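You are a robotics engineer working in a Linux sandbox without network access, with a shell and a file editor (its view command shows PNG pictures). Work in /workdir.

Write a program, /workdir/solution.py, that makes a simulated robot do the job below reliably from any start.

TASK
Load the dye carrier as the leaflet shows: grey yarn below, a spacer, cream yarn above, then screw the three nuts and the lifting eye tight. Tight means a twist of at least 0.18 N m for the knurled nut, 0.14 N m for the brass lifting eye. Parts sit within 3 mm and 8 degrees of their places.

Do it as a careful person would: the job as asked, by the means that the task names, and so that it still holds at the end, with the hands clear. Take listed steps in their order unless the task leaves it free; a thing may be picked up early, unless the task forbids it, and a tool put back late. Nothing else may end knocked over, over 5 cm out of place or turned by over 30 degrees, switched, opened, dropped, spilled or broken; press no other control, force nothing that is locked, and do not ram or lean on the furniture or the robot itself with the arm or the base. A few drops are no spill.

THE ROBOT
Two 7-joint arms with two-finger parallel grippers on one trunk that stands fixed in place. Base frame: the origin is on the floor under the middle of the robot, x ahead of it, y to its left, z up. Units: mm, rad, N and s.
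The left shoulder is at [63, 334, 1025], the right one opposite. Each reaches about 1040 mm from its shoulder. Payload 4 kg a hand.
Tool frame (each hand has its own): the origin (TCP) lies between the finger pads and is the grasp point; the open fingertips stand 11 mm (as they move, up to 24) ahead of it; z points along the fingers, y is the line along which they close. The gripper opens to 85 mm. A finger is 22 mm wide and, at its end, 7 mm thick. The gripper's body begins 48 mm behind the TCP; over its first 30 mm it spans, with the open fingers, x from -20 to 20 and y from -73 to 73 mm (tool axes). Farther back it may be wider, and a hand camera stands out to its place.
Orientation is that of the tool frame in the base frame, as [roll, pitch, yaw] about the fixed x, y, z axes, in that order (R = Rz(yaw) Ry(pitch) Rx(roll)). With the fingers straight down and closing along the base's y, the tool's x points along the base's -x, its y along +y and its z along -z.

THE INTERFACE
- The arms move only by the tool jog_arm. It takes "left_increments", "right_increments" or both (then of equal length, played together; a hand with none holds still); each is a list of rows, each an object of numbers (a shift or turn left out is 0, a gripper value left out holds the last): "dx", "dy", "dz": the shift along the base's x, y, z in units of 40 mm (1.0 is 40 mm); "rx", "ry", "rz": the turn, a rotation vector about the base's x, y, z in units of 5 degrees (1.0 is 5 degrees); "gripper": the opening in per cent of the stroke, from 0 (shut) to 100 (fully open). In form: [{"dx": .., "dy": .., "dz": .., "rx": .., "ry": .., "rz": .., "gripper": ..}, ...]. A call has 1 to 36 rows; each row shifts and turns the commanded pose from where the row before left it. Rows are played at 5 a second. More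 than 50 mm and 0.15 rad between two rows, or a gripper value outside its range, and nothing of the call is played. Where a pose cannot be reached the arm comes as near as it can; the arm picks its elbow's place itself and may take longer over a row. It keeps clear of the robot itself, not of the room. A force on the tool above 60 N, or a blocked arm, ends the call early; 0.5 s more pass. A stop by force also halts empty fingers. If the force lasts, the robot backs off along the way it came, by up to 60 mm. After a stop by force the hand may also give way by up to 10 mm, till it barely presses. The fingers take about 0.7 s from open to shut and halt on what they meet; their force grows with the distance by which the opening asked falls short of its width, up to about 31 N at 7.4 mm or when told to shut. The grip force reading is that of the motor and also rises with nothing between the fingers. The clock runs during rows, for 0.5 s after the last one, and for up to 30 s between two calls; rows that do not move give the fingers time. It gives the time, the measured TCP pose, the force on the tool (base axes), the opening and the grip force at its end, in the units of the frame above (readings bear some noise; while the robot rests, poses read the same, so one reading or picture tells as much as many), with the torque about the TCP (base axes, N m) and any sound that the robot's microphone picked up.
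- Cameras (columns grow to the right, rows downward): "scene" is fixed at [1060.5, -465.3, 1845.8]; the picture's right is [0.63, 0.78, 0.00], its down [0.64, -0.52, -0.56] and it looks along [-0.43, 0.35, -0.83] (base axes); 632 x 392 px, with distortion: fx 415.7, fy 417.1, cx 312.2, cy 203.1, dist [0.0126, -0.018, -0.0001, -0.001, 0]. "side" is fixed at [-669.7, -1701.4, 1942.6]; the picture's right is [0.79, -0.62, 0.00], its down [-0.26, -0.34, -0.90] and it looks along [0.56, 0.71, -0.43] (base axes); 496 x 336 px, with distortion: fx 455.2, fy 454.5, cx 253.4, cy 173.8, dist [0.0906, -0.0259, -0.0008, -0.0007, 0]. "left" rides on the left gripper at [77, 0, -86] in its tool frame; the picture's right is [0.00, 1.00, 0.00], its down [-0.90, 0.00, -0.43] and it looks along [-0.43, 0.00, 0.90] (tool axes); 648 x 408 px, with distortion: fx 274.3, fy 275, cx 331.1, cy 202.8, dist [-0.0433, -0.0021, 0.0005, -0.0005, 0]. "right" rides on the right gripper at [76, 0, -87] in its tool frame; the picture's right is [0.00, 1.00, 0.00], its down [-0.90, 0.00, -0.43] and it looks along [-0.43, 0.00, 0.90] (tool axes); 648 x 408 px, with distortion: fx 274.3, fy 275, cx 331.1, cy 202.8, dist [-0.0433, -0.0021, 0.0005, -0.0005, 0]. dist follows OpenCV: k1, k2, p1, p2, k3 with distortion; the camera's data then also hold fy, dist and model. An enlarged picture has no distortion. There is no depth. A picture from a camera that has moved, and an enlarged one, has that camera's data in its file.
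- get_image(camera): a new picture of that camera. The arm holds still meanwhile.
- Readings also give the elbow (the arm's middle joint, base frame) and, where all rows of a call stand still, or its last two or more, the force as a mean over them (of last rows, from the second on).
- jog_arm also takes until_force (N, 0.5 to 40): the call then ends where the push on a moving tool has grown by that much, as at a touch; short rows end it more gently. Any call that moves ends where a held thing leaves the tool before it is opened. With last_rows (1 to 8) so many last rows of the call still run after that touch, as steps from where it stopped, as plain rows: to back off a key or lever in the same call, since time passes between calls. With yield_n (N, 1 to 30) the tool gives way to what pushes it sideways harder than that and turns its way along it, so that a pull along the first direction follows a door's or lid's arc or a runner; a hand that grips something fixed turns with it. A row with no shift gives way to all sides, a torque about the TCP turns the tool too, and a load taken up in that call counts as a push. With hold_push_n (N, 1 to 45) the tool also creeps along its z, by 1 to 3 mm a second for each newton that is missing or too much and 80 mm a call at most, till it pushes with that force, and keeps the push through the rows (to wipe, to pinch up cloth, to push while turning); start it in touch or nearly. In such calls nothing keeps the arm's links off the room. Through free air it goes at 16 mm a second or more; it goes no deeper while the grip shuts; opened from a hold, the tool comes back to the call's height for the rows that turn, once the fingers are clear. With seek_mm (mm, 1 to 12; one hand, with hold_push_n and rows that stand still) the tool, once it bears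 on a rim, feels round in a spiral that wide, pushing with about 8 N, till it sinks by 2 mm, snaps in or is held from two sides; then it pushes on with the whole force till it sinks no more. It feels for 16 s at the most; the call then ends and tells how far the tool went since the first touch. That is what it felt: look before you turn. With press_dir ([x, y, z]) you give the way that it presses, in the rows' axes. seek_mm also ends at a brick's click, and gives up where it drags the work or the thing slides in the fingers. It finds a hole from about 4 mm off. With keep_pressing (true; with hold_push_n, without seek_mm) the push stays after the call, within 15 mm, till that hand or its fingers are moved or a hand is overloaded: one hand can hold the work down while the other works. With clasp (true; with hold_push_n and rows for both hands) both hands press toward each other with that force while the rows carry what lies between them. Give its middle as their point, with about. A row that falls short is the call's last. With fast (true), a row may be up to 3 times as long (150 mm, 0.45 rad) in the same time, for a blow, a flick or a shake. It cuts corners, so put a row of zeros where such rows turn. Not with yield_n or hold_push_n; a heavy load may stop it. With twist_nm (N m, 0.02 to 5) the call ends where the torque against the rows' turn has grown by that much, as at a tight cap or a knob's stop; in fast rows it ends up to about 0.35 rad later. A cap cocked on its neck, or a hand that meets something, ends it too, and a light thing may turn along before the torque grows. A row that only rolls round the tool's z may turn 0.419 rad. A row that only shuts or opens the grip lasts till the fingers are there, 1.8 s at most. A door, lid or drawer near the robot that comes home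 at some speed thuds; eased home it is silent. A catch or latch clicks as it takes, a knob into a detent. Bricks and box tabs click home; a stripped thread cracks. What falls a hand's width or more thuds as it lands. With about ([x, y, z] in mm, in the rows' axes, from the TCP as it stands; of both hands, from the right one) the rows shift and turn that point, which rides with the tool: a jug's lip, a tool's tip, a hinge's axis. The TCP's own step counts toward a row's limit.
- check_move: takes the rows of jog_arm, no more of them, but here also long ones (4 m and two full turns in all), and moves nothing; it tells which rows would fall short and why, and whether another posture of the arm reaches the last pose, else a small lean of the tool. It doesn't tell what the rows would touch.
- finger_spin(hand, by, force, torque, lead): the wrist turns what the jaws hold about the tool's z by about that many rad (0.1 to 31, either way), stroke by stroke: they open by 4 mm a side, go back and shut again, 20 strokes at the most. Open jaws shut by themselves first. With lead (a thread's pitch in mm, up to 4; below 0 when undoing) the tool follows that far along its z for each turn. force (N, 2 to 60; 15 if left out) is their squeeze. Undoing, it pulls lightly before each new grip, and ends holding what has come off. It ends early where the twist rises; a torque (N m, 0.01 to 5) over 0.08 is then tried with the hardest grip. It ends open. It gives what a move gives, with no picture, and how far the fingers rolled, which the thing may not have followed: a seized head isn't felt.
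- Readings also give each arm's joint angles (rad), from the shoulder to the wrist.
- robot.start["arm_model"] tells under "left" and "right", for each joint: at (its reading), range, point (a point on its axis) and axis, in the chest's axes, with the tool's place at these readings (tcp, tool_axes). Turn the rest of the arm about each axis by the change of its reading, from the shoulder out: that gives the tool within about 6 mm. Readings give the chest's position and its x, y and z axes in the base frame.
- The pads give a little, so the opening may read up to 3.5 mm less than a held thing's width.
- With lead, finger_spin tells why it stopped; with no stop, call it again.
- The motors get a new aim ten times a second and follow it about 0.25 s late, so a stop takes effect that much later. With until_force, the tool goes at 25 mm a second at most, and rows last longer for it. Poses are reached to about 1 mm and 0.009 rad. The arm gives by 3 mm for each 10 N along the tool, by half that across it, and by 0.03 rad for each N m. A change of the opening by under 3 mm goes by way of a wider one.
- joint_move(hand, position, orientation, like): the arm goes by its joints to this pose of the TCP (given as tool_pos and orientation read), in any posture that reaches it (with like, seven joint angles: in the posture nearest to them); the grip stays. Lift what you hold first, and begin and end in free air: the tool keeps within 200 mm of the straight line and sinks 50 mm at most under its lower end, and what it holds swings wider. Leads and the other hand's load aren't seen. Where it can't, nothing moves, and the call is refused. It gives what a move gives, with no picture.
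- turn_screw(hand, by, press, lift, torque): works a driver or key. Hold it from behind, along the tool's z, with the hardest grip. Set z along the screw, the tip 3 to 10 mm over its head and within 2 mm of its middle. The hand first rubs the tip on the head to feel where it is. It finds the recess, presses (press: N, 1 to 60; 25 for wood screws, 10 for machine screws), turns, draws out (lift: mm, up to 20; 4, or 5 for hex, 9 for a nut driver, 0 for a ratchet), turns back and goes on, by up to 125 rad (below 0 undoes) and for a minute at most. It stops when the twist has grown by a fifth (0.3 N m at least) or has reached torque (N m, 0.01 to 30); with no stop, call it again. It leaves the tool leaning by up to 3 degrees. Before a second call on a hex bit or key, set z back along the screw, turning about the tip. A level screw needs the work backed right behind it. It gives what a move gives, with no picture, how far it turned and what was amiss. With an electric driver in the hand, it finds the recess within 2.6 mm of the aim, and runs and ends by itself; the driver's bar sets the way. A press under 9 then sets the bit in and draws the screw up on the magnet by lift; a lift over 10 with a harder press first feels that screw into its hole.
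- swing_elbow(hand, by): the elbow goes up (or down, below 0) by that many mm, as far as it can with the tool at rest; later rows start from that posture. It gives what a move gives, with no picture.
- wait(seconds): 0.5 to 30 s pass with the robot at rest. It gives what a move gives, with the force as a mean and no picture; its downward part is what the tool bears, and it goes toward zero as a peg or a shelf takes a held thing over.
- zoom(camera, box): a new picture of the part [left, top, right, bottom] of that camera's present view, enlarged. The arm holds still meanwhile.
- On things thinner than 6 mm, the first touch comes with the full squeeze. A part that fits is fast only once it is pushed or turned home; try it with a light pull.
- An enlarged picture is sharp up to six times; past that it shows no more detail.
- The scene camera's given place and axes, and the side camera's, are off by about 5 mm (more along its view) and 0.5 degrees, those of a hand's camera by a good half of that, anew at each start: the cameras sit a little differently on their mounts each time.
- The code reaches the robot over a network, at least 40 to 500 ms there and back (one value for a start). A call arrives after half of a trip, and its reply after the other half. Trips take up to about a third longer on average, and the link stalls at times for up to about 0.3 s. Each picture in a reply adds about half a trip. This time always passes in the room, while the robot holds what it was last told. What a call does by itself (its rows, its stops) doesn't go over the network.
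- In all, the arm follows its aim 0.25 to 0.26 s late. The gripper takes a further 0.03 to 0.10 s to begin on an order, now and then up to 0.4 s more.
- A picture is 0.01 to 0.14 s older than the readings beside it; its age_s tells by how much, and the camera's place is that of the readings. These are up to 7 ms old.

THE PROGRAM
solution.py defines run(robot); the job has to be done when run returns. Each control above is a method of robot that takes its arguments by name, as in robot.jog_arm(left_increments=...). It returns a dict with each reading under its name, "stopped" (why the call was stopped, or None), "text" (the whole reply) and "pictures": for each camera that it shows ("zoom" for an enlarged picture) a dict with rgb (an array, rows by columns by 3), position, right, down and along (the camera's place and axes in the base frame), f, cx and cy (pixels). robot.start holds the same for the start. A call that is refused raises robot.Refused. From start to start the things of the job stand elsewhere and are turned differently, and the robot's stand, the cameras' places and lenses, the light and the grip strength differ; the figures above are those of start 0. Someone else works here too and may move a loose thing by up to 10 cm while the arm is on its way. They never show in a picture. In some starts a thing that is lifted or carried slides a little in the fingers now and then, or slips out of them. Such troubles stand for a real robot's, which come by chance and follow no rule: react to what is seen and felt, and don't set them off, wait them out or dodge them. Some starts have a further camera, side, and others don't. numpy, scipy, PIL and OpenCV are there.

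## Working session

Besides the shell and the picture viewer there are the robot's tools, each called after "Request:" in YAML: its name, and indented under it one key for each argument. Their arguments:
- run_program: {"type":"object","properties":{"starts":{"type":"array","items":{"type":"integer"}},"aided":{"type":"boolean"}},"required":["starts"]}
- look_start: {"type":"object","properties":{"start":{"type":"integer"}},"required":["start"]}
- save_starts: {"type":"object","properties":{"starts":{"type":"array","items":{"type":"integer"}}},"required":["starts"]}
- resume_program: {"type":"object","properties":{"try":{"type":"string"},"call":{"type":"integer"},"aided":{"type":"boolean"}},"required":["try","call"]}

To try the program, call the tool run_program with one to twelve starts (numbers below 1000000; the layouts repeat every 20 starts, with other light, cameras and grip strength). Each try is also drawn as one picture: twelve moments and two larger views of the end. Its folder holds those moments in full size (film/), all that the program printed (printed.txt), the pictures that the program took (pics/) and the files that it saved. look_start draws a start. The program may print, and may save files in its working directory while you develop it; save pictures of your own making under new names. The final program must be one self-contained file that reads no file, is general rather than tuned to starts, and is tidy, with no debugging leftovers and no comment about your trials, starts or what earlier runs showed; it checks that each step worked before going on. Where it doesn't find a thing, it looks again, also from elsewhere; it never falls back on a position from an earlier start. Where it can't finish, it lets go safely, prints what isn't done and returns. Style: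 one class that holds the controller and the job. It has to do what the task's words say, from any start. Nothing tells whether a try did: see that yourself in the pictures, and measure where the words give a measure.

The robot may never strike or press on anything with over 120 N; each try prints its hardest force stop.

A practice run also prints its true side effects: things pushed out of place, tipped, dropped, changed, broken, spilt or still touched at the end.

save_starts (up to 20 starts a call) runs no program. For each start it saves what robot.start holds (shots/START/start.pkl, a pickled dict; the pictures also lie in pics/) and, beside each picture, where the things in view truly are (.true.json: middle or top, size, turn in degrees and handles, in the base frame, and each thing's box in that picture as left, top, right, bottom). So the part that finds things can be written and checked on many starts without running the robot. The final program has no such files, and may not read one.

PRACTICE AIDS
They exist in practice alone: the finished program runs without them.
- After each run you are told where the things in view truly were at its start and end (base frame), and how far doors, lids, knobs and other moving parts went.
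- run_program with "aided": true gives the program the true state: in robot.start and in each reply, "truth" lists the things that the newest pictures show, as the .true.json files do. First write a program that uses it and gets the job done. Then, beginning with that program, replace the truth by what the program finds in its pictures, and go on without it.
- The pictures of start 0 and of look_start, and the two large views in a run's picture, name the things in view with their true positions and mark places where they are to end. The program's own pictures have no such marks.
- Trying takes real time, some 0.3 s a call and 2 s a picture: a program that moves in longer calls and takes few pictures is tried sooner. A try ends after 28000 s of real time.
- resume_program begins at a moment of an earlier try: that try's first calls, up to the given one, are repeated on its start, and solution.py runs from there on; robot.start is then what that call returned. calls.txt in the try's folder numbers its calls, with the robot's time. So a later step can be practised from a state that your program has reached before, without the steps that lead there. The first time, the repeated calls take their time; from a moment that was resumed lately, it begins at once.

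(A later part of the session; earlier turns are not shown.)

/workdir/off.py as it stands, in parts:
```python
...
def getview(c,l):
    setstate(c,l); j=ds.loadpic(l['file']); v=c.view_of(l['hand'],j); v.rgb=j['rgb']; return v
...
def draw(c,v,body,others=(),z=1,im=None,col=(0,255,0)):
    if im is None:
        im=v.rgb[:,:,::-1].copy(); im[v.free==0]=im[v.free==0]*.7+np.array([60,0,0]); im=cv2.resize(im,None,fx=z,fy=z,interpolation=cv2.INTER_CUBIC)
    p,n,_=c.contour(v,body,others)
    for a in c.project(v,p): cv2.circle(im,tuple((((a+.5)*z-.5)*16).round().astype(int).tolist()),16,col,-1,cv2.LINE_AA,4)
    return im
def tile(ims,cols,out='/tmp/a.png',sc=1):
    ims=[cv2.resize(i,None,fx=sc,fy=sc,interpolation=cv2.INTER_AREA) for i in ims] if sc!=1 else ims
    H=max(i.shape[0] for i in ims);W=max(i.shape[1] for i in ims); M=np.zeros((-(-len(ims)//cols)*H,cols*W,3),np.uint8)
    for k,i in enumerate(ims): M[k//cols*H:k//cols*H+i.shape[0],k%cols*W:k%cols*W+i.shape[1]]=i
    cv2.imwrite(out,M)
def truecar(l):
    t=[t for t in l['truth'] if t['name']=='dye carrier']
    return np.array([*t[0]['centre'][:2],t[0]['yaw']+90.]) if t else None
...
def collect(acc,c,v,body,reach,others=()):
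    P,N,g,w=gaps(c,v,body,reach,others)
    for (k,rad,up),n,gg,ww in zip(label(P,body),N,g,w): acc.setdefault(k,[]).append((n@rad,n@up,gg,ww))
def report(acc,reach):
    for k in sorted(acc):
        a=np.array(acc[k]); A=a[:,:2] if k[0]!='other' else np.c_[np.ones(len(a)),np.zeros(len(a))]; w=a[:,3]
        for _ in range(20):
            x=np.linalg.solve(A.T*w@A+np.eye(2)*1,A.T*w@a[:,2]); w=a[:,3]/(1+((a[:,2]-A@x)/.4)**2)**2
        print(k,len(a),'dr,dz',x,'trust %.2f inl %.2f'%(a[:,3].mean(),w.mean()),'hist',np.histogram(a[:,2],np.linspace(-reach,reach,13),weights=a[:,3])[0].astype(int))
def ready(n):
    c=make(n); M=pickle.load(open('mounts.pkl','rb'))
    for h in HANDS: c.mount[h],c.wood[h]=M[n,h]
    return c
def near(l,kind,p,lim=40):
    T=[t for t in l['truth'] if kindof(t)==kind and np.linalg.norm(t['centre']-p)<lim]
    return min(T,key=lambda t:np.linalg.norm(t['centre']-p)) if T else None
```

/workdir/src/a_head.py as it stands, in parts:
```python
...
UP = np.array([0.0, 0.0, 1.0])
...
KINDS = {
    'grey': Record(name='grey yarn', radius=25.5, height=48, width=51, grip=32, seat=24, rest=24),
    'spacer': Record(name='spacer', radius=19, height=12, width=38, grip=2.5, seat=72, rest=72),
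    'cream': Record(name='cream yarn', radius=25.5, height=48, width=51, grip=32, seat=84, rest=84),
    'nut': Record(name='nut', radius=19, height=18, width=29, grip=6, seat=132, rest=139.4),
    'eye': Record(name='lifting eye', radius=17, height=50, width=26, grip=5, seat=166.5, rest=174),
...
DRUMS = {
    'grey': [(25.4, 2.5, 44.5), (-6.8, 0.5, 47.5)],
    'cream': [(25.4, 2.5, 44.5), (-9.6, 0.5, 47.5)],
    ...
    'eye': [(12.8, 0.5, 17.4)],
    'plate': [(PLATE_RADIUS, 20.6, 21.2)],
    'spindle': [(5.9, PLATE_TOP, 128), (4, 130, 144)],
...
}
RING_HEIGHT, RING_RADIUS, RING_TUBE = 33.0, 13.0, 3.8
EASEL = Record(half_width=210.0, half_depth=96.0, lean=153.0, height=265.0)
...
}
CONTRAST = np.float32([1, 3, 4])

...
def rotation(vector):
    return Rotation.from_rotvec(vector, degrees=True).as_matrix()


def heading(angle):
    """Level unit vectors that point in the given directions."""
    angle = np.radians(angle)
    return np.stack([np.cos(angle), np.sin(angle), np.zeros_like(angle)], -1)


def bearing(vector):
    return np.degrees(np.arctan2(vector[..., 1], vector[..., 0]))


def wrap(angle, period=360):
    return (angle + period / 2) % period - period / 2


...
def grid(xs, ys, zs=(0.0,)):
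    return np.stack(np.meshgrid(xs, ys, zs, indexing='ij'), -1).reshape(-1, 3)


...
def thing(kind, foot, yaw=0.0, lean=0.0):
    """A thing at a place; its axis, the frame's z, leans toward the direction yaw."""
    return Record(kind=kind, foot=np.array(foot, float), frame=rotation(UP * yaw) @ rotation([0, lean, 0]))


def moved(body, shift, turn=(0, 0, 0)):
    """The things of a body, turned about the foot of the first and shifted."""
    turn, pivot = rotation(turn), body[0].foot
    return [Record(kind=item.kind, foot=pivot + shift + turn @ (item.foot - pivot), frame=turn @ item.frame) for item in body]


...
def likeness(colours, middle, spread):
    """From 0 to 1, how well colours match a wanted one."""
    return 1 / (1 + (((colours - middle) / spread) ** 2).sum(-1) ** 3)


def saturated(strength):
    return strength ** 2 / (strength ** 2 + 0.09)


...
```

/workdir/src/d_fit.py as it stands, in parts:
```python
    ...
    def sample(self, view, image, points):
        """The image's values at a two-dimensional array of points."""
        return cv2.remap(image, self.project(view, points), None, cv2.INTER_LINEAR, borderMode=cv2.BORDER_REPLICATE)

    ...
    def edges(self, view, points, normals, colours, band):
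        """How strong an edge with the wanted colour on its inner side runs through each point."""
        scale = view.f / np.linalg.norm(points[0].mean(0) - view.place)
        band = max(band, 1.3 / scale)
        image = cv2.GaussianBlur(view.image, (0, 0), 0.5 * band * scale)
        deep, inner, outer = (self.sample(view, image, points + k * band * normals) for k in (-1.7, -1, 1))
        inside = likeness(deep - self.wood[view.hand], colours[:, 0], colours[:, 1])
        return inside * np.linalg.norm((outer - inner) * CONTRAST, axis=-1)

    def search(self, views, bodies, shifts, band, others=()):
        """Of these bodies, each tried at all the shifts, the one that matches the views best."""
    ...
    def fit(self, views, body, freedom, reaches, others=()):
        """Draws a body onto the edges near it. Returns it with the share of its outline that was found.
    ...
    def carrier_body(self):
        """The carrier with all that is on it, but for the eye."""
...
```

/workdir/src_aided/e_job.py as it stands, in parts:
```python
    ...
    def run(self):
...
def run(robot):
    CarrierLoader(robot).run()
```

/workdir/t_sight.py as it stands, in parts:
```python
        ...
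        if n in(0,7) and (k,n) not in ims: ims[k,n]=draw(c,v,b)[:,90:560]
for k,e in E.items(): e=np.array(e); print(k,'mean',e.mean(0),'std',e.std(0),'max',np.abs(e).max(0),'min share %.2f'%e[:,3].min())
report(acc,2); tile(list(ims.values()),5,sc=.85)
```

View /tmp/a.png

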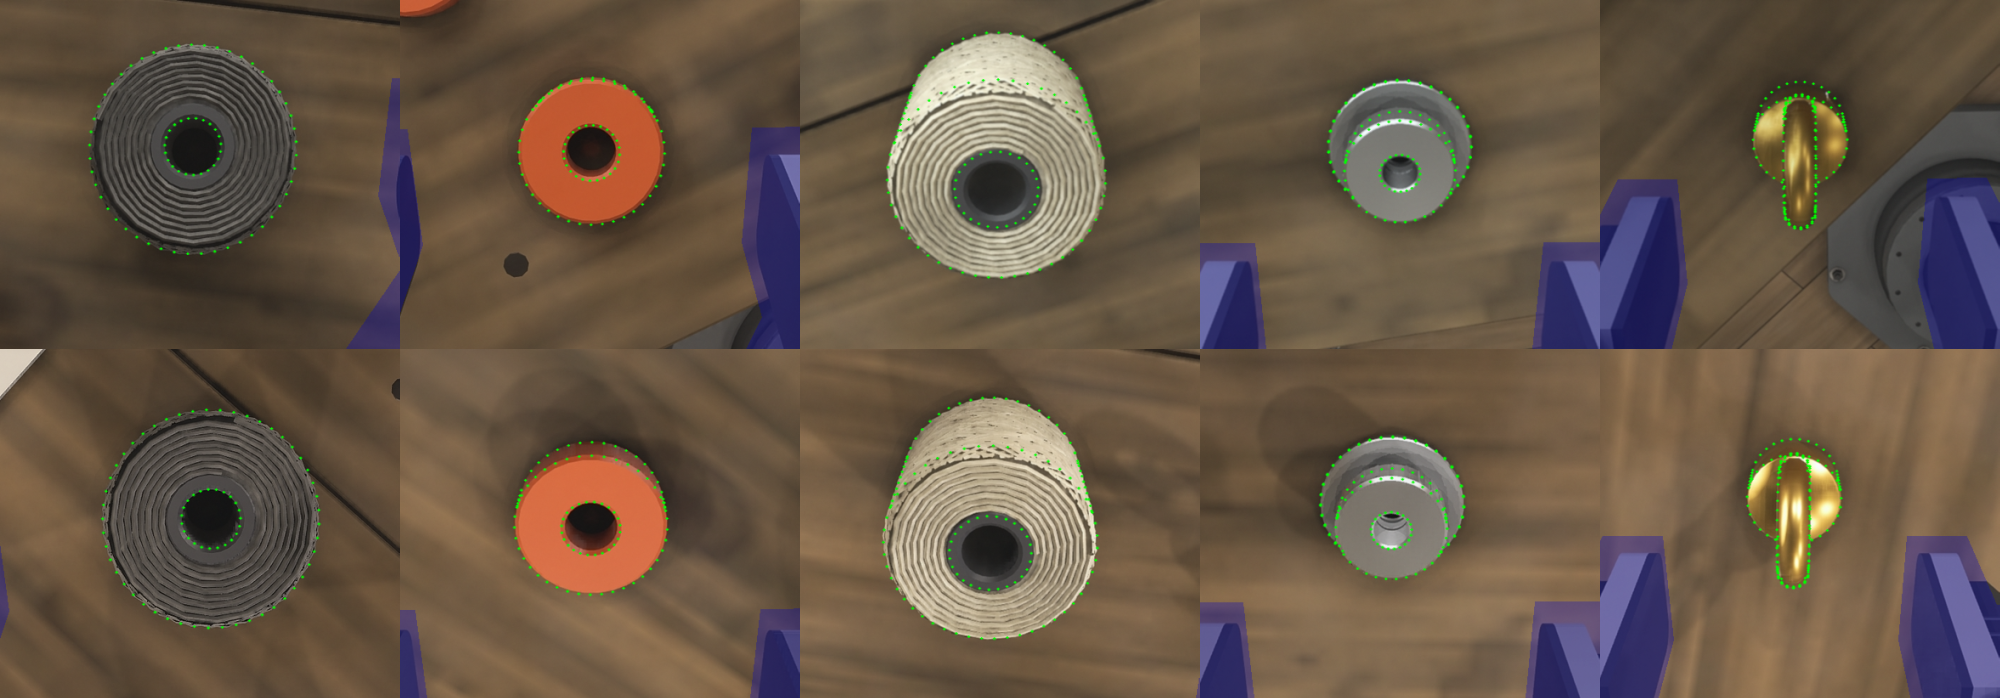

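```bash
cd /workdir; python3 - <<'E'
s=open('src/a_head.py').read()
a=s.index("    'grey': [(25.4"); b=s.index("    'plate': [(")
s=s[:a]+"""    'grey': [(25.5, 3.3, 44.6), (-6.7, 0.7, 47.3)],
    'cream': [(25.5, 3.3, 44.6), (-10.4, 0.7, 47.5)],
    'spacer': [(19, 0.8, 10.8), (-6.5, 0.8, 11)],
    'nut': [(19, 1.2, 1.6), (13.9, 10, 16.4), (-4.4, 1, 16.8)],
    'eye': [(12.7, 0.5, 17.4)],
"""+s[b:]
s=s.replace("33.0, 13.0, 3.8","33.0, 13.0, 3.7")
open('src/a_head.py','w').write(s)
E
cat > t_hold.py <<'E'
from off import *
exec(sys.argv[1] if len(sys.argv)>1 else '')
acc={};E={};ims={};C={}
rng=np.random.default_rng(0)
for n in ds.STARTS:
    L=ds.run(n); c=ready(n)
    for i,l in enumerate(L):
        if l['tag']!='hold': continue
        k=l['kind']; v=getview(c,l); p,R=np.array(l['p']),np.array(l['R']); foot=p+R@l['offset']; H=KINDS[k].height
        t=near(l,k,foot+[0,0,H/2])
        if t is None: continue
        t0=time.time(); g=np.arange(-12,13,1.5); yaw=l['pose'][3]
        b=c.search([v],[[thing(k,foot,yaw)]],grid(g,[0],g)@R.T,1.2)
        b,s=c.fit([v],b,np.array([[*R[:,0]*3,0,0,0],[*R[:,2]*3,0,0,0],[*R[:,1]*.5,0,0,0],[0,0,0,*R[:,1]*3],[0,0,0,0,0,5*(k=='eye')]]),(4,3,2,1.5,1,1))
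        mid=b[0].foot+b[0].frame[:,2]*H/2; lean=np.degrees(np.arcsin(b[0].frame[:,2]@heading(yaw)))
        e=[*((mid-t['centre'])@np.array([heading(yaw),heading(yaw+90),UP]).T),lean,t['tilt'],s,*((b[0].foot-foot)@np.array([heading(yaw),heading(yaw+90),UP]).T),time.time()-t0]
        if t['tilt']>2 or np.abs(e[6:9]).max()>2.5 or abs(lean)>3: print(n,k,np.array(e))
        E.setdefault(k,[]).append(e)
        collect(acc,c,v,b,2)
        if n in(0,7) and (k,n) not in ims: ims[k,n]=draw(c,v,b)[:,90:560]
        # carrier picture just before
        l2=L[i-1]; v2=getview(c,l2); T=truecar(l2); c.carrier=T+[*rng.uniform(-3,3,2),rng.uniform(-3,3)]; t0=time.time()
        cb,s=c.fit([v2],c.carrier_body(),np.diag([4,4,0,0,0,4]),(6,4,2.5,1.5,1.2),b)
        C.setdefault(k,[]).append([*(cb[0].foot[:2]-T[:2]),wrap(bearing(cb[0].frame[:,0])-T[2]),s,*((cb[0].foot-[*T[:2],850])-(mid-t['centre']))[:2],time.time()-t0])
        if n==7 and (k,'c') not in ims: ims[k,'c']=draw(c,v2,cb,b)[:,90:560]
for k,e in E.items(): e=np.array(e); print(k,'mean',np.median(e,0),'\n   std',e.std(0),'min share %.2f'%e[:,5].min())
for k,e in C.items(): e=np.array(e); print('carrier',k,'mean',e.mean(0),'std',e.std(0),'max',np.abs(e).max(0),'min share %.2f'%e[:,3].min())
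tile([ims[k,n] for n in(0,7,'c') for k in KINDS],5,sc=.85)
if len(sys.argv)>2: report(acc,2)
E
python3 t_hold.py
```

```text
0 grey [ 0.3   1.06 -7.28  0.31  0.    0.31  0.62  0.02 -7.68  0.05]
0 grey [-1.42 -0.49 -5.12 -0.25  1.    0.36 -0.79 -0.27 -4.59  0.05]
0 grey [-3.74 -0.53 -3.8  -0.44  0.    0.28 -4.51 -0.14 -3.3   0.06]
0 eye [ -6.57   0.27  -9.91   0.83   0.     0.27  -7.2   -0.15 -10.01   0.08]
1 grey [-0.65 -0.76 -4.13 -0.04  0.    0.32 -1.51  0.29 -4.4   0.05]
1 grey [-1.42 -0.06 -6.49 -0.86  0.    0.38 -0.91 -0.15 -6.95  0.08]
1 spacer [-3.18  0.32 -6.75  0.99  1.    0.37 -3.64  0.13 -5.85  0.09]
1 cream [-4.98 -0.23 -7.95  0.73  0.    0.27 -4.72 -0.09 -8.08  0.09]
1 cream [ -4.23   0.13 -11.08   0.51   0.     0.39  -4.64   0.05 -10.86   0.09]
1 eye [-5.13  0.24 -7.96 -0.31  0.    0.35 -4.85 -0.56 -8.67  0.12]
2 grey [ 0.06 -0.49 -4.18  0.67  0.    0.29  1.01 -0.36 -4.32  0.07]
2 grey [-1.01  0.53 -5.06 -0.83  0.    0.33 -1.59  0.09 -4.19  0.08]
2 grey [ 2.29 -0.64  2.1   2.46  0.    0.41  1.66 -0.52  2.61  0.09]
2 cream [-7.54  0.48 -6.39 -0.24  0.    0.34 -8.29  0.35 -7.39  0.09]
2 cream [-3.69 -0.68 -3.9  -0.23  1.    0.27 -3.81  0.35 -8.31  0.08]
2 cream [-3.22 -0.69 -4.13 -0.28  1.    0.3  -3.45  0.26 -2.94  0.09]
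2 nut [ 2.98  0.49  3.03 -0.5   0.    0.43  3.07  0.54  2.93  0.09]
2 nut [ 1.07  0.62  1.9  -0.57  0.    0.41  1.34  0.39  2.7   0.06]
2 eye [ -2.63   1.08  -8.8    1.91   2.     0.36  -3.43   0.62 -10.45   0.08]
3 grey [-1.08 -0.07 -9.69 -0.75  0.    0.33 -0.71 -0.01 -9.75  0.06]
3 grey [-0.49  0.12 -4.57  0.28  0.    0.44 -1.21  0.01 -4.81  0.05]
3 grey [ 6.8  -0.36  6.8  -1.44  0.    0.24  7.68  0.19  6.2   0.08]
3 spacer [-1.12  0.52 -4.98  0.04  1.    0.58 -0.6   0.26 -4.39  0.08]
3 eye [-6.97  0.42 -8.91 -0.44  0.    0.29 -7.88  0.08 -9.    0.13]
5 grey [-1.43  0.37 -4.85 -0.96  0.    0.36 -1.39  0.33 -5.36  0.08]
5 grey [ 0.86 -0.45 -3.19  0.69  0.    0.37  0.25 -0.05 -3.4   0.08]
5 grey [-4.73  0.15 -8.66  2.12  0.    0.32 -5.32  0.29 -7.61  0.06]
5 cream [1.55 0.45 2.92 1.07 0.   0.52 1.61 0.18 2.82 0.08]
5 nut [ 2.51  0.41  3.1  -0.35  0.    0.47  2.09  0.1   2.5   0.09]
7 grey [ -3.71   0.58  -7.64  -0.55   6.     0.35  -7.08  -0.16 -15.51   0.08]
7 grey [-4.23 -0.05 -9.08 -0.5   7.    0.41 -5.18 -0.13 -9.08  0.08]
7 grey [-2.29 -0.36 -8.26  0.2   2.    0.38 -4.94 -0.05 -7.66  0.08]
7 grey [-0.94 -0.82 -3.12 -0.    0.    0.33 -0.53  0.3  -3.54  0.08]
7 grey [-6.11  0.28 -9.29  3.52  0.    0.28 -7.83 -0.39 -8.9   0.08]
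7 eye [-4.59  0.03 -6.45 -0.31  0.    0.33 -3.76  0.66 -6.65  0.08]
11 grey [-1.29 -0.33 -5.31 -0.68  0.    0.38 -1.54 -0.23 -5.61  0.08]
11 grey [-2.06  0.17 -5.34 -0.18  0.    0.3  -1.7  -0.19 -4.86  0.06]
11 grey [-5.77  0.07 -6.9   3.54  0.    0.27 -7.64 -0.22 -7.3   0.06]
11 cream [-2.27 -0.06 -4.86 -0.46  0.    0.35 -1.94 -0.08 -6.03  0.07]
11 cream [ -4.68   0.14 -11.51   2.02   0.     0.43  -5.76  -0.27 -11.     0.06]
11 nut [ 0.8  -0.24  3.77 -1.63  0.    0.34  0.31  0.29  3.17  0.07]
11 eye [-1.51 -0.89 -5.6   1.36  0.    0.31 -1.27 -0.02 -5.08  0.15]
12 grey [-1.91 -0.65 -3.94  0.17  0.    0.41 -1.45 -0.1  -4.38  0.08]
12 grey [-2.12 -0.32 -3.77 -0.03  0.    0.38 -1.56 -0.38 -2.78  0.05]
12 grey [-4.92 -0.35 -5.57  0.03  1.    0.29 -4.63 -0.11 -4.8   0.06]
12 eye [-4.76  0.25 -5.13 -1.4   0.    0.34 -4.26  0.36 -5.43  0.08]
14 grey [-2.44 -0.15 -5.47 -0.24  0.    0.3  -1.95 -0.05 -5.33  0.05]
14 grey [-1.44  0.32 -4.39 -0.35  0.    0.39 -1.39 -0.02 -5.03  0.05]
14 grey [-3.51 -0.32 -2.89 -3.71  0.    0.2  -1.47  0.19 -3.35  0.05]
14 spacer [-2.49 -0.3  -4.9   1.97  0.    0.34 -3.08 -0.36 -4.7   0.05]
14 eye [ -8.16   0.06 -12.56   0.62   0.     0.25  -8.25  -0.15 -13.37   0.08]
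16 grey [-0.76 -0.49 -4.48  0.13  0.    0.32 -0.99 -0.11 -5.05  0.05]
16 grey [-2.24 -0.64 -5.96 -0.9   1.    0.35 -1.58 -0.42 -5.6   0.05]
16 eye [-1.67 -0.81 -3.37 -1.37  0.    0.3  -1.18 -1.34 -4.26  0.08]
18 grey [ 0.23 -0.28 -4.15 -0.7   0.    0.4  -0.18 -0.04 -3.41  0.05]
18 grey [-0.28 -0.21 -3.64 -0.42  0.    0.38  0.3  -0.11 -4.24  0.05]
18 grey [-5.91 -0.24 -8.01  3.57  0.    0.31 -7.83 -0.21 -7.37  0.05]
18 spacer [-3.38 -0.37 -3.73  1.34  1.    0.3  -3.72 -0.31 -3.62  0.06]
18 cream [-2.58 -0.75 -4.87  0.39  0.    0.3  -3.46 -0.43 -5.27  0.07]
18 nut [ 2.41  0.03  2.87 -0.22  0.    0.43  1.59 -0.31  3.27  0.06]
18 nut [ 2.94 -0.38  3.45  0.03  0.    0.4   2.44 -0.56  3.15  0.09]
18 eye [ -6.01  -0.42 -10.4    1.37   0.     0.33  -6.94   0.05 -11.39   0.08]
19 grey [-2.18  0.66 -5.55 -0.11  0.    0.31 -1.68 -0.2  -4.27  0.05]
19 grey [-0.48 -0.27 -5.47  0.66  0.    0.39 -0.29 -0.13 -5.3   0.05]
19 grey [-6.69 -0.28 -8.19  3.5   0.    0.26 -8.6   0.23 -8.74  0.05]
19 spacer [-1.07  0.62 -1.38  1.51  0.    0.53 -2.72  0.79 -2.12  0.06]
19 cream [-1.1   0.34 -3.72 -1.9   0.    0.34 -0.48  0.25 -3.31  0.05]
19 eye [ -6.28  -0.03 -11.27   1.67   0.     0.28  -6.85  -0.24 -12.17   0.09]
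grey mean [-1.43 -0.28 -5.09 -0.07  0.    0.33 -1.46 -0.11 -4.84  0.06] 
   std [2.54 0.42 3.26 1.48 1.48 0.06 3.14 0.21 3.6  0.01] min share 0.16
spacer mean [-0.94 -0.15 -1.38  0.74  0.    0.53 -0.81 -0.07 -1.58  0.07] 
   std [0.94 0.45 1.38 0.52 0.37 0.09 1.12 0.51 1.31 0.01] min share 0.30
cream mean [ 0.14 -0.07  0.55  0.63  0.    0.36 -0.02  0.03  0.57  0.06] 
   std [2.12 0.42 3.58 0.85 0.23 0.07 2.18 0.39 3.69 0.02] min share 0.23
nut mean [ 0.44  0.07  1.31 -0.27  0.    0.42  0.45  0.04  1.1   0.06] 
   std [1.1  0.41 1.29 0.8  0.23 0.05 1.02 0.31 1.21 0.02] min share 0.30
eye mean [-5.13  0.06 -8.8   0.62  0.    0.31 -4.85 -0.02 -9.    0.08] 
   std [2.09 0.54 2.69 1.13 0.57 0.03 2.41 0.53 2.92 0.02] min share 0.25
carrier grey mean [-0.15 -0.18 -0.06  0.46  1.5  -0.38  0.09] std [0.58 0.6  0.31 0.04 2.45 1.06 0.02] max [1.31 1.46 0.67 0.6  6.35 2.42 0.14] min share 0.38
carrier spacer mean [-0.17 -0.07 -0.    0.42  0.76  0.05  0.13] std [0.6  0.64 0.27 0.03 0.76 0.62 0.03] max [1.43 1.15 0.62 0.47 3.56 1.53 0.2 ] min share 0.35
carrier cream mean [ 0.02 -0.07 -0.09  0.42  0.56  0.1   0.17] std [0.56 0.62 0.27 0.04 2.2  1.03 0.04] max [1.12 1.17 0.71 0.51 7.31 2.83 0.24] min share 0.32
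carrier nut mean [-0.04 -0.05 -0.19  0.36 -0.37 -0.16  0.22] std [0.54 0.64 0.46 0.04 1.01 0.78 0.06] max [1.43 1.59 1.1  0.45 2.57 1.91 0.35] min share 0.28
carrier eye mean [-0.26 -0.26 -0.19  0.4   4.15  0.75  0.3 ] std [0.41 0.55 0.33 0.04 2.01 2.02 0.07] max [0.99 1.26 0.55 0.47 6.99 3.41 0.43] min share 0.34
```

View /tmp/a.png

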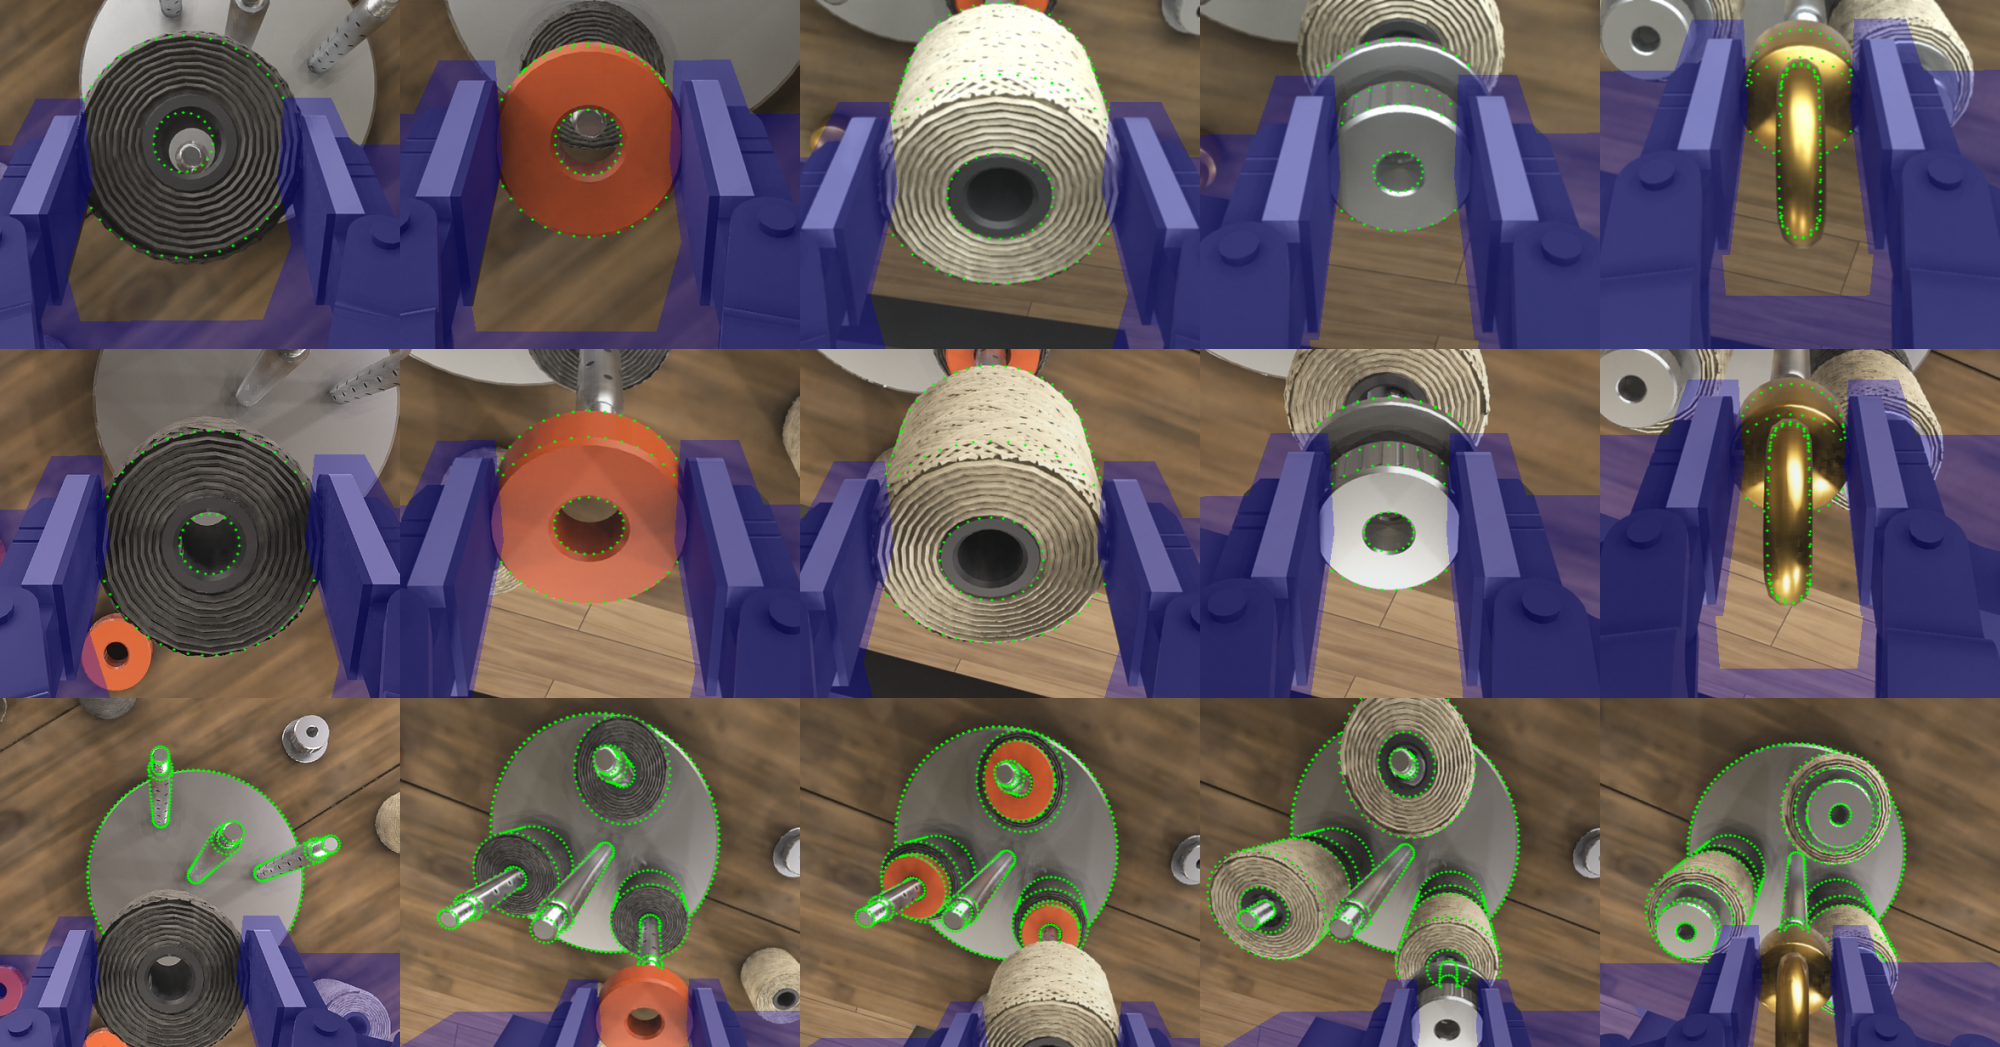

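```bash
cd /workdir; python3 - <<'E'
s=open('src/d_fit.py').read()
s=s.replace("""        band = max(band, 1.3 / scale)
""","""        band = max(band, 1.3 / scale, TUNE['band'])
""")
s=s.replace("""        deep, inner, outer = (self.sample(view, image, points + k * band * normals) for k in (-1.7, -1, 1))
        inside = likeness(deep - self.wood[view.hand], colours[:, 0], colours[:, 1])
        return inside * np.linalg.norm((outer - inner) * CONTRAST, axis=-1)
""","""        deep, inner, outer, far = (self.sample(view, image, points + k * band * normals) for k in (-1.7, -1, 1, 1.7))
        inside, outside = (likeness(side - self.wood[view.hand], colours[:, 0], colours[:, 1]) for side in (deep, far))
        return inside * (1 - TUNE['out'] * outside) * np.linalg.norm((outer - inner) * CONTRAST, axis=-1)
""")
open('src/d_fit.py','w').write(s)
s=open('src/a_head.py').read()
s=s.replace("CONTRAST = np","TUNE=dict(band=0,out=0,sat=.09)\nCONTRAST = np").replace("(strength ** 2 + 0.09)","(strength ** 2 + TUNE['sat'])")
open('src/a_head.py','w').write(s)
E
cat > t_hold2.py <<'E'
from off import *
D=[]
for n in ds.STARTS:
    L=ds.run(n); c=ready(n)
    for i,l in enumerate(L):
        if l['tag']!='hold': continue
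        k=l['kind']; p,R=np.array(l['p']),np.array(l['R']); foot=p+R@l['offset']; H=KINDS[k].height
        t=near(l,k,foot+[0,0,H/2])
        if t is not None: D.append((n,c,l,getview(c,l),k,R,foot,H,t))
def ev(kinds=KINDS,show=None,sband=1.2,reaches=(4,3,2,1.5,1,1),spin=3):
    E={}; rng=np.random.default_rng(0); ims=[]
    for n,c,l,v,k,R,foot,H,t in D:
        if k not in kinds: continue
        g=np.arange(-12,13,1.5); yaw=l['pose'][3]; foot=foot+R@[rng.uniform(-3,3),0,rng.uniform(-3,3)]
        b=c.search([v],[[thing(k,foot,yaw)]],grid(g,[0],g)@R.T,sband)
        b,s=c.fit([v],b,np.array([[*R[:,0]*5,0,0,0],[*R[:,2]*5,0,0,0],[*R[:,1]*.5,0,0,0],[0,0,0,*R[:,1]*spin],[0,0,0,0,0,5*(k=='eye')]]),reaches)
        mid=b[0].foot+b[0].frame[:,2]*H/2; lean=np.degrees(np.arcsin(b[0].frame[:,2]@heading(yaw)))
        e=[*((mid-t['centre'])@np.array([heading(yaw),UP]).T),lean if t['tilt']<2 else abs(lean)-t['tilt'],s]; E.setdefault(k,[]).append(e)
        if show and abs(e[0])>show: ims.append(draw(c,v,b)[:,90:560]); print(n,k,np.array(e),t['tilt'])
    if ims: tile(ims[:10],5,sc=.85)
    return ' | '.join('%s x %.1f/%.1f/%.1f z %.1f l %.1f/%.1f s %.2f'%(k,np.median(e[:,0]),np.percentile(abs(e[:,0]),80),abs(e[:,0]).max(),np.median(e[:,1]),np.median(e[:,2]),abs(e[:,2]).max(),e[:,3].min()) for k,e in((k,np.array(e)) for k,e in E.items()))
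exec(sys.argv[1])
E
python3 t_hold2.py "
for band,out,sat in ((0,0,.09),(1.2,0,.09),(0,.7,.09),(1.2,.7,.09),(1.2,.7,.3),(.8,.85,.2),(1.6,.7,.2)):
    TUNE.update(band=band,out=out,sat=sat); print(band,out,sat,ev())
"
```

```text
0 0 0.09 grey x -1.6/5.2/8.0 z -5.9 l 0.3/7.2 s 0.15 | spacer x -0.8/1.2/2.5 z -1.3 l 0.6/1.9 s 0.32 | cream x 0.2/2.1/6.6 z 0.7 l 0.7/5.6 s 0.23 | nut x 0.5/1.3/3.6 z 1.6 l -0.3/2.5 s 0.30 | eye x -5.0/6.4/8.9 z -8.1 l -0.1/2.1 s 0.25
1.2 0 0.09 grey x -1.4/3.6/9.1 z -3.5 l 0.7/11.2 s 0.26 | spacer x -0.8/1.3/2.9 z -1.6 l 1.1/2.1 s 0.38 | cream x 0.9/2.6/4.7 z 1.4 l 0.4/4.1 s 0.31 | nut x 0.8/1.3/2.8 z 1.6 l 0.9/2.8 s 0.34 | eye x -6.5/7.1/8.9 z -9.6 l 0.4/3.5 s 0.44
0 0.7 0.09 grey x -1.4/2.9/7.7 z -4.8 l -0.1/6.9 s 0.14 | spacer x -0.8/1.1/2.6 z -1.2 l 0.7/1.8 s 0.27 | cream x 0.2/2.0/5.1 z 0.7 l 0.8/4.7 s 0.20 | nut x 0.8/1.5/3.7 z 1.7 l -0.2/1.6 s 0.11 | eye x -3.9/6.3/8.1 z -7.7 l -0.0/1.9 s 0.19
1.2 0.7 0.09 grey x -1.1/2.2/8.5 z -3.3 l 0.6/10.9 s 0.21 | spacer x -0.8/1.2/2.3 z -1.5 l 1.2/2.1 s 0.35 | cream x 0.8/2.8/4.1 z 1.6 l 0.4/4.7 s 0.29 | nut x 0.7/1.1/2.8 z 1.3 l 0.7/1.3 s 0.14 | eye x -6.3/8.0/17.4 z -8.4 l -0.1/3.4 s 0.36
1.2 0.7 0.3 grey x -0.9/2.1/5.7 z -2.7 l 0.3/6.9 s 0.15 | spacer x -0.8/1.4/2.7 z -1.4 l 1.0/2.0 s 0.26 | cream x 0.7/2.4/8.1 z 1.3 l 0.4/4.0 s 0.21 | nut x 0.8/1.5/11.7 z 1.6 l 0.3/0.6 s 0.06 | eye x -6.0/7.6/16.6 z -8.2 l 0.1/2.8 s 0.30
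0.8 0.85 0.2 grey x -0.9/2.1/6.5 z -3.4 l 0.3/6.8 s 0.13 | spacer x -0.8/1.2/2.3 z -1.3 l 0.8/1.6 s 0.29 | cream x 0.6/2.4/7.2 z 1.2 l 0.7/8.8 s 0.20 | nut x 0.6/1.2/12.1 z 1.3 l 0.2/0.6 s 0.04 | eye x -5.7/6.9/9.2 z -8.5 l -0.1/3.5 s 0.26
1.6 0.7 0.2 grey x -1.2/2.7/4.9 z -3.2 l 0.3/7.0 s 0.18 | spacer x -0.3/1.3/2.4 z -1.3 l 1.4/2.1 s 0.31 | cream x 0.8/2.9/6.8 z 1.4 l -0.1/7.6 s 0.27 | nut x 0.5/1.3/11.7 z 1.4 l 0.4/0.9 s 0.08 | eye x -5.1/9.4/17.0 z -7.6 l 0.9/3.6 s 0.36
```

```bash
cd /workdir; python3 t_hold2.py "
S={}
for n,c,l,v,k,R,foot,H,t in D:
    if t['tilt']>1: continue
    P,N,C=c.contour(v,[thing(k,np.array(t['centre'])-UP*H/2,t['yaw'])])
    im=cv2.GaussianBlur(v.image,(0,0),3)
    S.setdefault(k,[]).append(c.sample(v,im,(P-2*N)[None])[0]-c.wood[v.hand])
for k,s in S.items(): print(k,np.percentile(np.vstack(s),[3,15,50,85,97],axis=0).T.round(2).tolist())
ims=[]
for k,idx in(('grey',(1,2,9,20)),('eye',(0,3)),('cream',(7,20))):
  for i in idx:
    n,c,l,v,k,R,foot,H,t=[d for d in D if d[4]==k][i]; b=[thing(k,np.array(t['centre'])-UP*H/2,t['yaw'])]
    v.rgb=(255*(v.rgb/255.)**.6).astype(np.uint8); ims.append(draw(c,v,b)[:,90:560])
tile(ims,4)
"
```

```text
grey [[-0.56, -0.38, -0.2, 0.26, 0.5], [-0.45, -0.43, -0.38, -0.35, -0.32], [-0.05, -0.05, -0.03, -0.03, -0.02]]
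spacer [[-0.14, -0.04, 0.12, 0.33, 0.52], [0.32, 0.51, 0.69, 0.79, 0.85], [-0.21, -0.19, -0.17, -0.14, -0.09]]
cream [[0.13, 0.29, 0.59, 0.93, 1.04], [-0.49, -0.37, -0.24, -0.19, -0.15], [-0.04, -0.01, 0.0, 0.01, 0.02]]
nut [[-0.14, 0.05, 0.27, 0.54, 0.85], [-0.45, -0.43, -0.4, -0.36, -0.33], [-0.04, -0.04, -0.03, -0.03, -0.02]]
eye [[-0.57, -0.33, -0.03, 0.39, 0.77], [-0.1, 0.14, 0.33, 0.44, 0.48], [0.02, 0.08, 0.13, 0.16, 0.18]]
```

View /tmp/a.png

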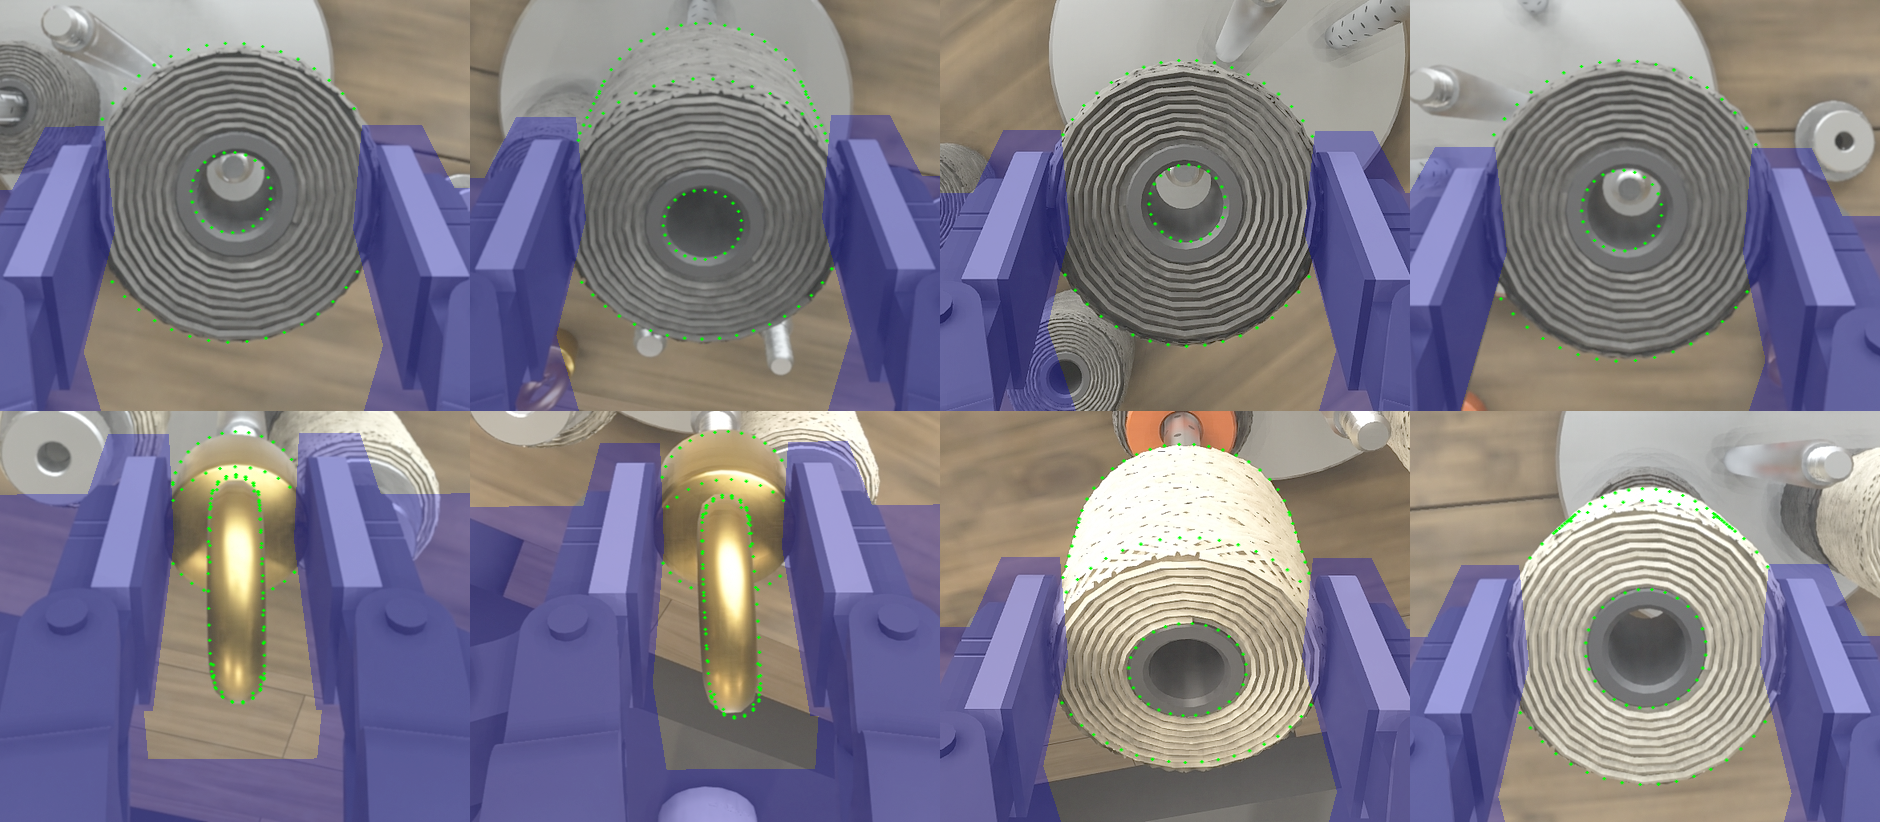

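```bash
cd /workdir; python3 - <<'E'
s=open('t_hold2.py').read()
a=s.index("def ev(")
s=s[:a]+'''
def ev(kinds=KINDS,show=None,sband=1.2,reaches=(4,3,2,1.5,1),spin=2,lat=.15):
    E={}; rng=np.random.default_rng(0); ims=[]
    for n,c,l,v,k,R,foot,H,t in D:
        if k not in kinds: continue
        yaw=l['pose'][3]; foot=foot+UP*rng.uniform(0,5); fw=heading(yaw); ax=heading(yaw+90); g=UP*(KINDS[k].grip+6)
        bodies=[moved([thing(k,foot,yaw)],g-rotation(a*ax)@g,a*ax) for a in (0,)]
        b=c.search([v],bodies,grid([0],[0],np.arange(-14,5.)),sband)
        b,s=c.fit([v],b,np.array([[0,0,2,0,0,0],[*fw*lat,0,0,0],[*ax*.5,0,0,0],[*np.cross(g,ax)*np.radians(spin),*ax*spin],[0,0,0,0,0,5*(k=='eye')]]),reaches)
        mid=b[0].foot+b[0].frame[:,2]*H/2; lean=np.degrees(np.arcsin(b[0].frame[:,2]@heading(yaw)))
        e=[*((mid-t['centre'])@np.array([heading(yaw),UP]).T),lean if t['tilt']<2 else abs(lean)-t['tilt'],s]; E.setdefault(k,[]).append(e)
        if show and (abs(e[2])>show or t['tilt']>2): ims.append(draw(c,v,b)[:,90:560]); print(n,k,np.array(e),t['tilt'],l['tilt'])
    if ims: tile(ims[:10],5,sc=.85)
    return ' | '.join('%s x %.1f/%.1f z %.1f/%.1f l %.1f/%.1f/%.1f s %.2f'%(k,np.median(e[:,0]),abs(e[:,0]).max(),np.median(e[:,1]),abs(e[:,1]).max(),np.median(e[:,2]),np.percentile(abs(e[:,2]),85),abs(e[:,2]).max(),e[:,3].min()) for k,e in((k,np.array(e)) for k,e in E.items()))
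exec(sys.argv[1])
'''
open('t_hold2.py','w').write(s)
E
python3 t_hold2.py "
COLOURS.update(cream=((0.6,-0.22,0.),(.6,.15,.08)),grey=((-0.15,-0.36,-.03),(.65,.15,.09)),eye=((.1,.38,.15),(1.1,.35,.1)))
for band,out,sat in ((0,0,.09),(.8,0,.09),(0,.5,.09),(.8,.5,.09),(1.2,.5,.09)):
    TUNE.update(band=band,out=out,sat=sat); print(band,out,sat,ev())
TUNE.update(band=.8,out=.5)
DRUMS['grey']=DRUMS['grey']+[(-10.4,.7,47.5)]
print(ev(['grey']))
DRUMS['grey']=DRUMS['grey'][::2]
print(ev(['grey']))
"
```

```text
0 0 0.09 grey x 0.1/3.6 z -0.9/11.2 l -0.2/0.7/6.8 s 0.15 | spacer x 0.0/1.5 z -0.5/5.2 l 0.2/0.7/1.0 s 0.22 | cream x 0.0/0.9 z 0.2/2.8 l -0.0/1.0/1.7 s 0.21 | nut x 0.1/1.2 z 0.7/2.4 l 0.1/0.5/1.3 s 0.24 | eye x -0.2/1.0 z -1.4/3.9 l -0.4/1.3/2.0 s 0.28
0.8 0 0.09 grey x 0.1/3.6 z -0.9/11.6 l 0.1/1.1/7.0 s 0.21 | spacer x 0.0/1.5 z -0.4/5.0 l -0.1/0.7/1.2 s 0.31 | cream x 0.0/1.1 z 0.2/2.1 l -0.0/1.2/1.8 s 0.27 | nut x 0.0/1.2 z 0.4/2.3 l 0.2/0.6/1.2 s 0.27 | eye x -0.2/0.9 z -1.5/4.5 l -0.7/1.1/1.5 s 0.33
0 0.5 0.09 grey x 0.1/3.6 z -0.9/11.2 l -0.0/0.7/6.9 s 0.11 | spacer x 0.0/1.5 z -0.5/5.2 l 0.3/0.7/0.9 s 0.21 | cream x 0.0/0.9 z 0.1/2.8 l -0.1/1.0/1.6 s 0.20 | nut x 0.0/1.2 z 0.7/4.2 l -0.0/0.4/1.1 s 0.16 | eye x -0.2/1.0 z -1.3/3.9 l -0.3/1.2/1.7 s 0.25
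0.8 0.5 0.09 grey x 0.0/3.6 z -0.9/11.6 l 0.2/1.0/6.9 s 0.19 | spacer x 0.0/1.5 z -0.5/5.0 l -0.0/0.7/1.1 s 0.31 | cream x 0.0/1.0 z 0.2/2.1 l -0.0/1.2/1.8 s 0.25 | nut x 0.0/1.2 z 0.4/5.0 l 0.2/0.5/0.9 s 0.17 | eye x -0.1/1.1 z -1.5/4.4 l -0.4/1.1/2.0 s 0.30
1.2 0.5 0.09 grey x -0.0/3.6 z -0.8/11.9 l 0.2/1.3/6.7 s 0.19 | spacer x 0.0/1.4 z -0.8/4.9 l 0.5/0.9/1.4 s 0.32 | cream x 0.0/1.2 z 0.2/2.0 l -0.0/1.7/2.6 s 0.31 | nut x 0.0/1.2 z 0.2/5.4 l 0.5/0.7/0.9 s 0.19 | eye x 0.1/1.4 z -1.2/4.7 l 0.6/1.3/1.8 s 0.31
grey x 0.0/3.5 z -0.9/10.8 l 0.0/1.1/6.9 s 0.14
grey x 0.2/3.5 z -0.8/10.7 l -0.2/1.2/6.7 s 0.11
```

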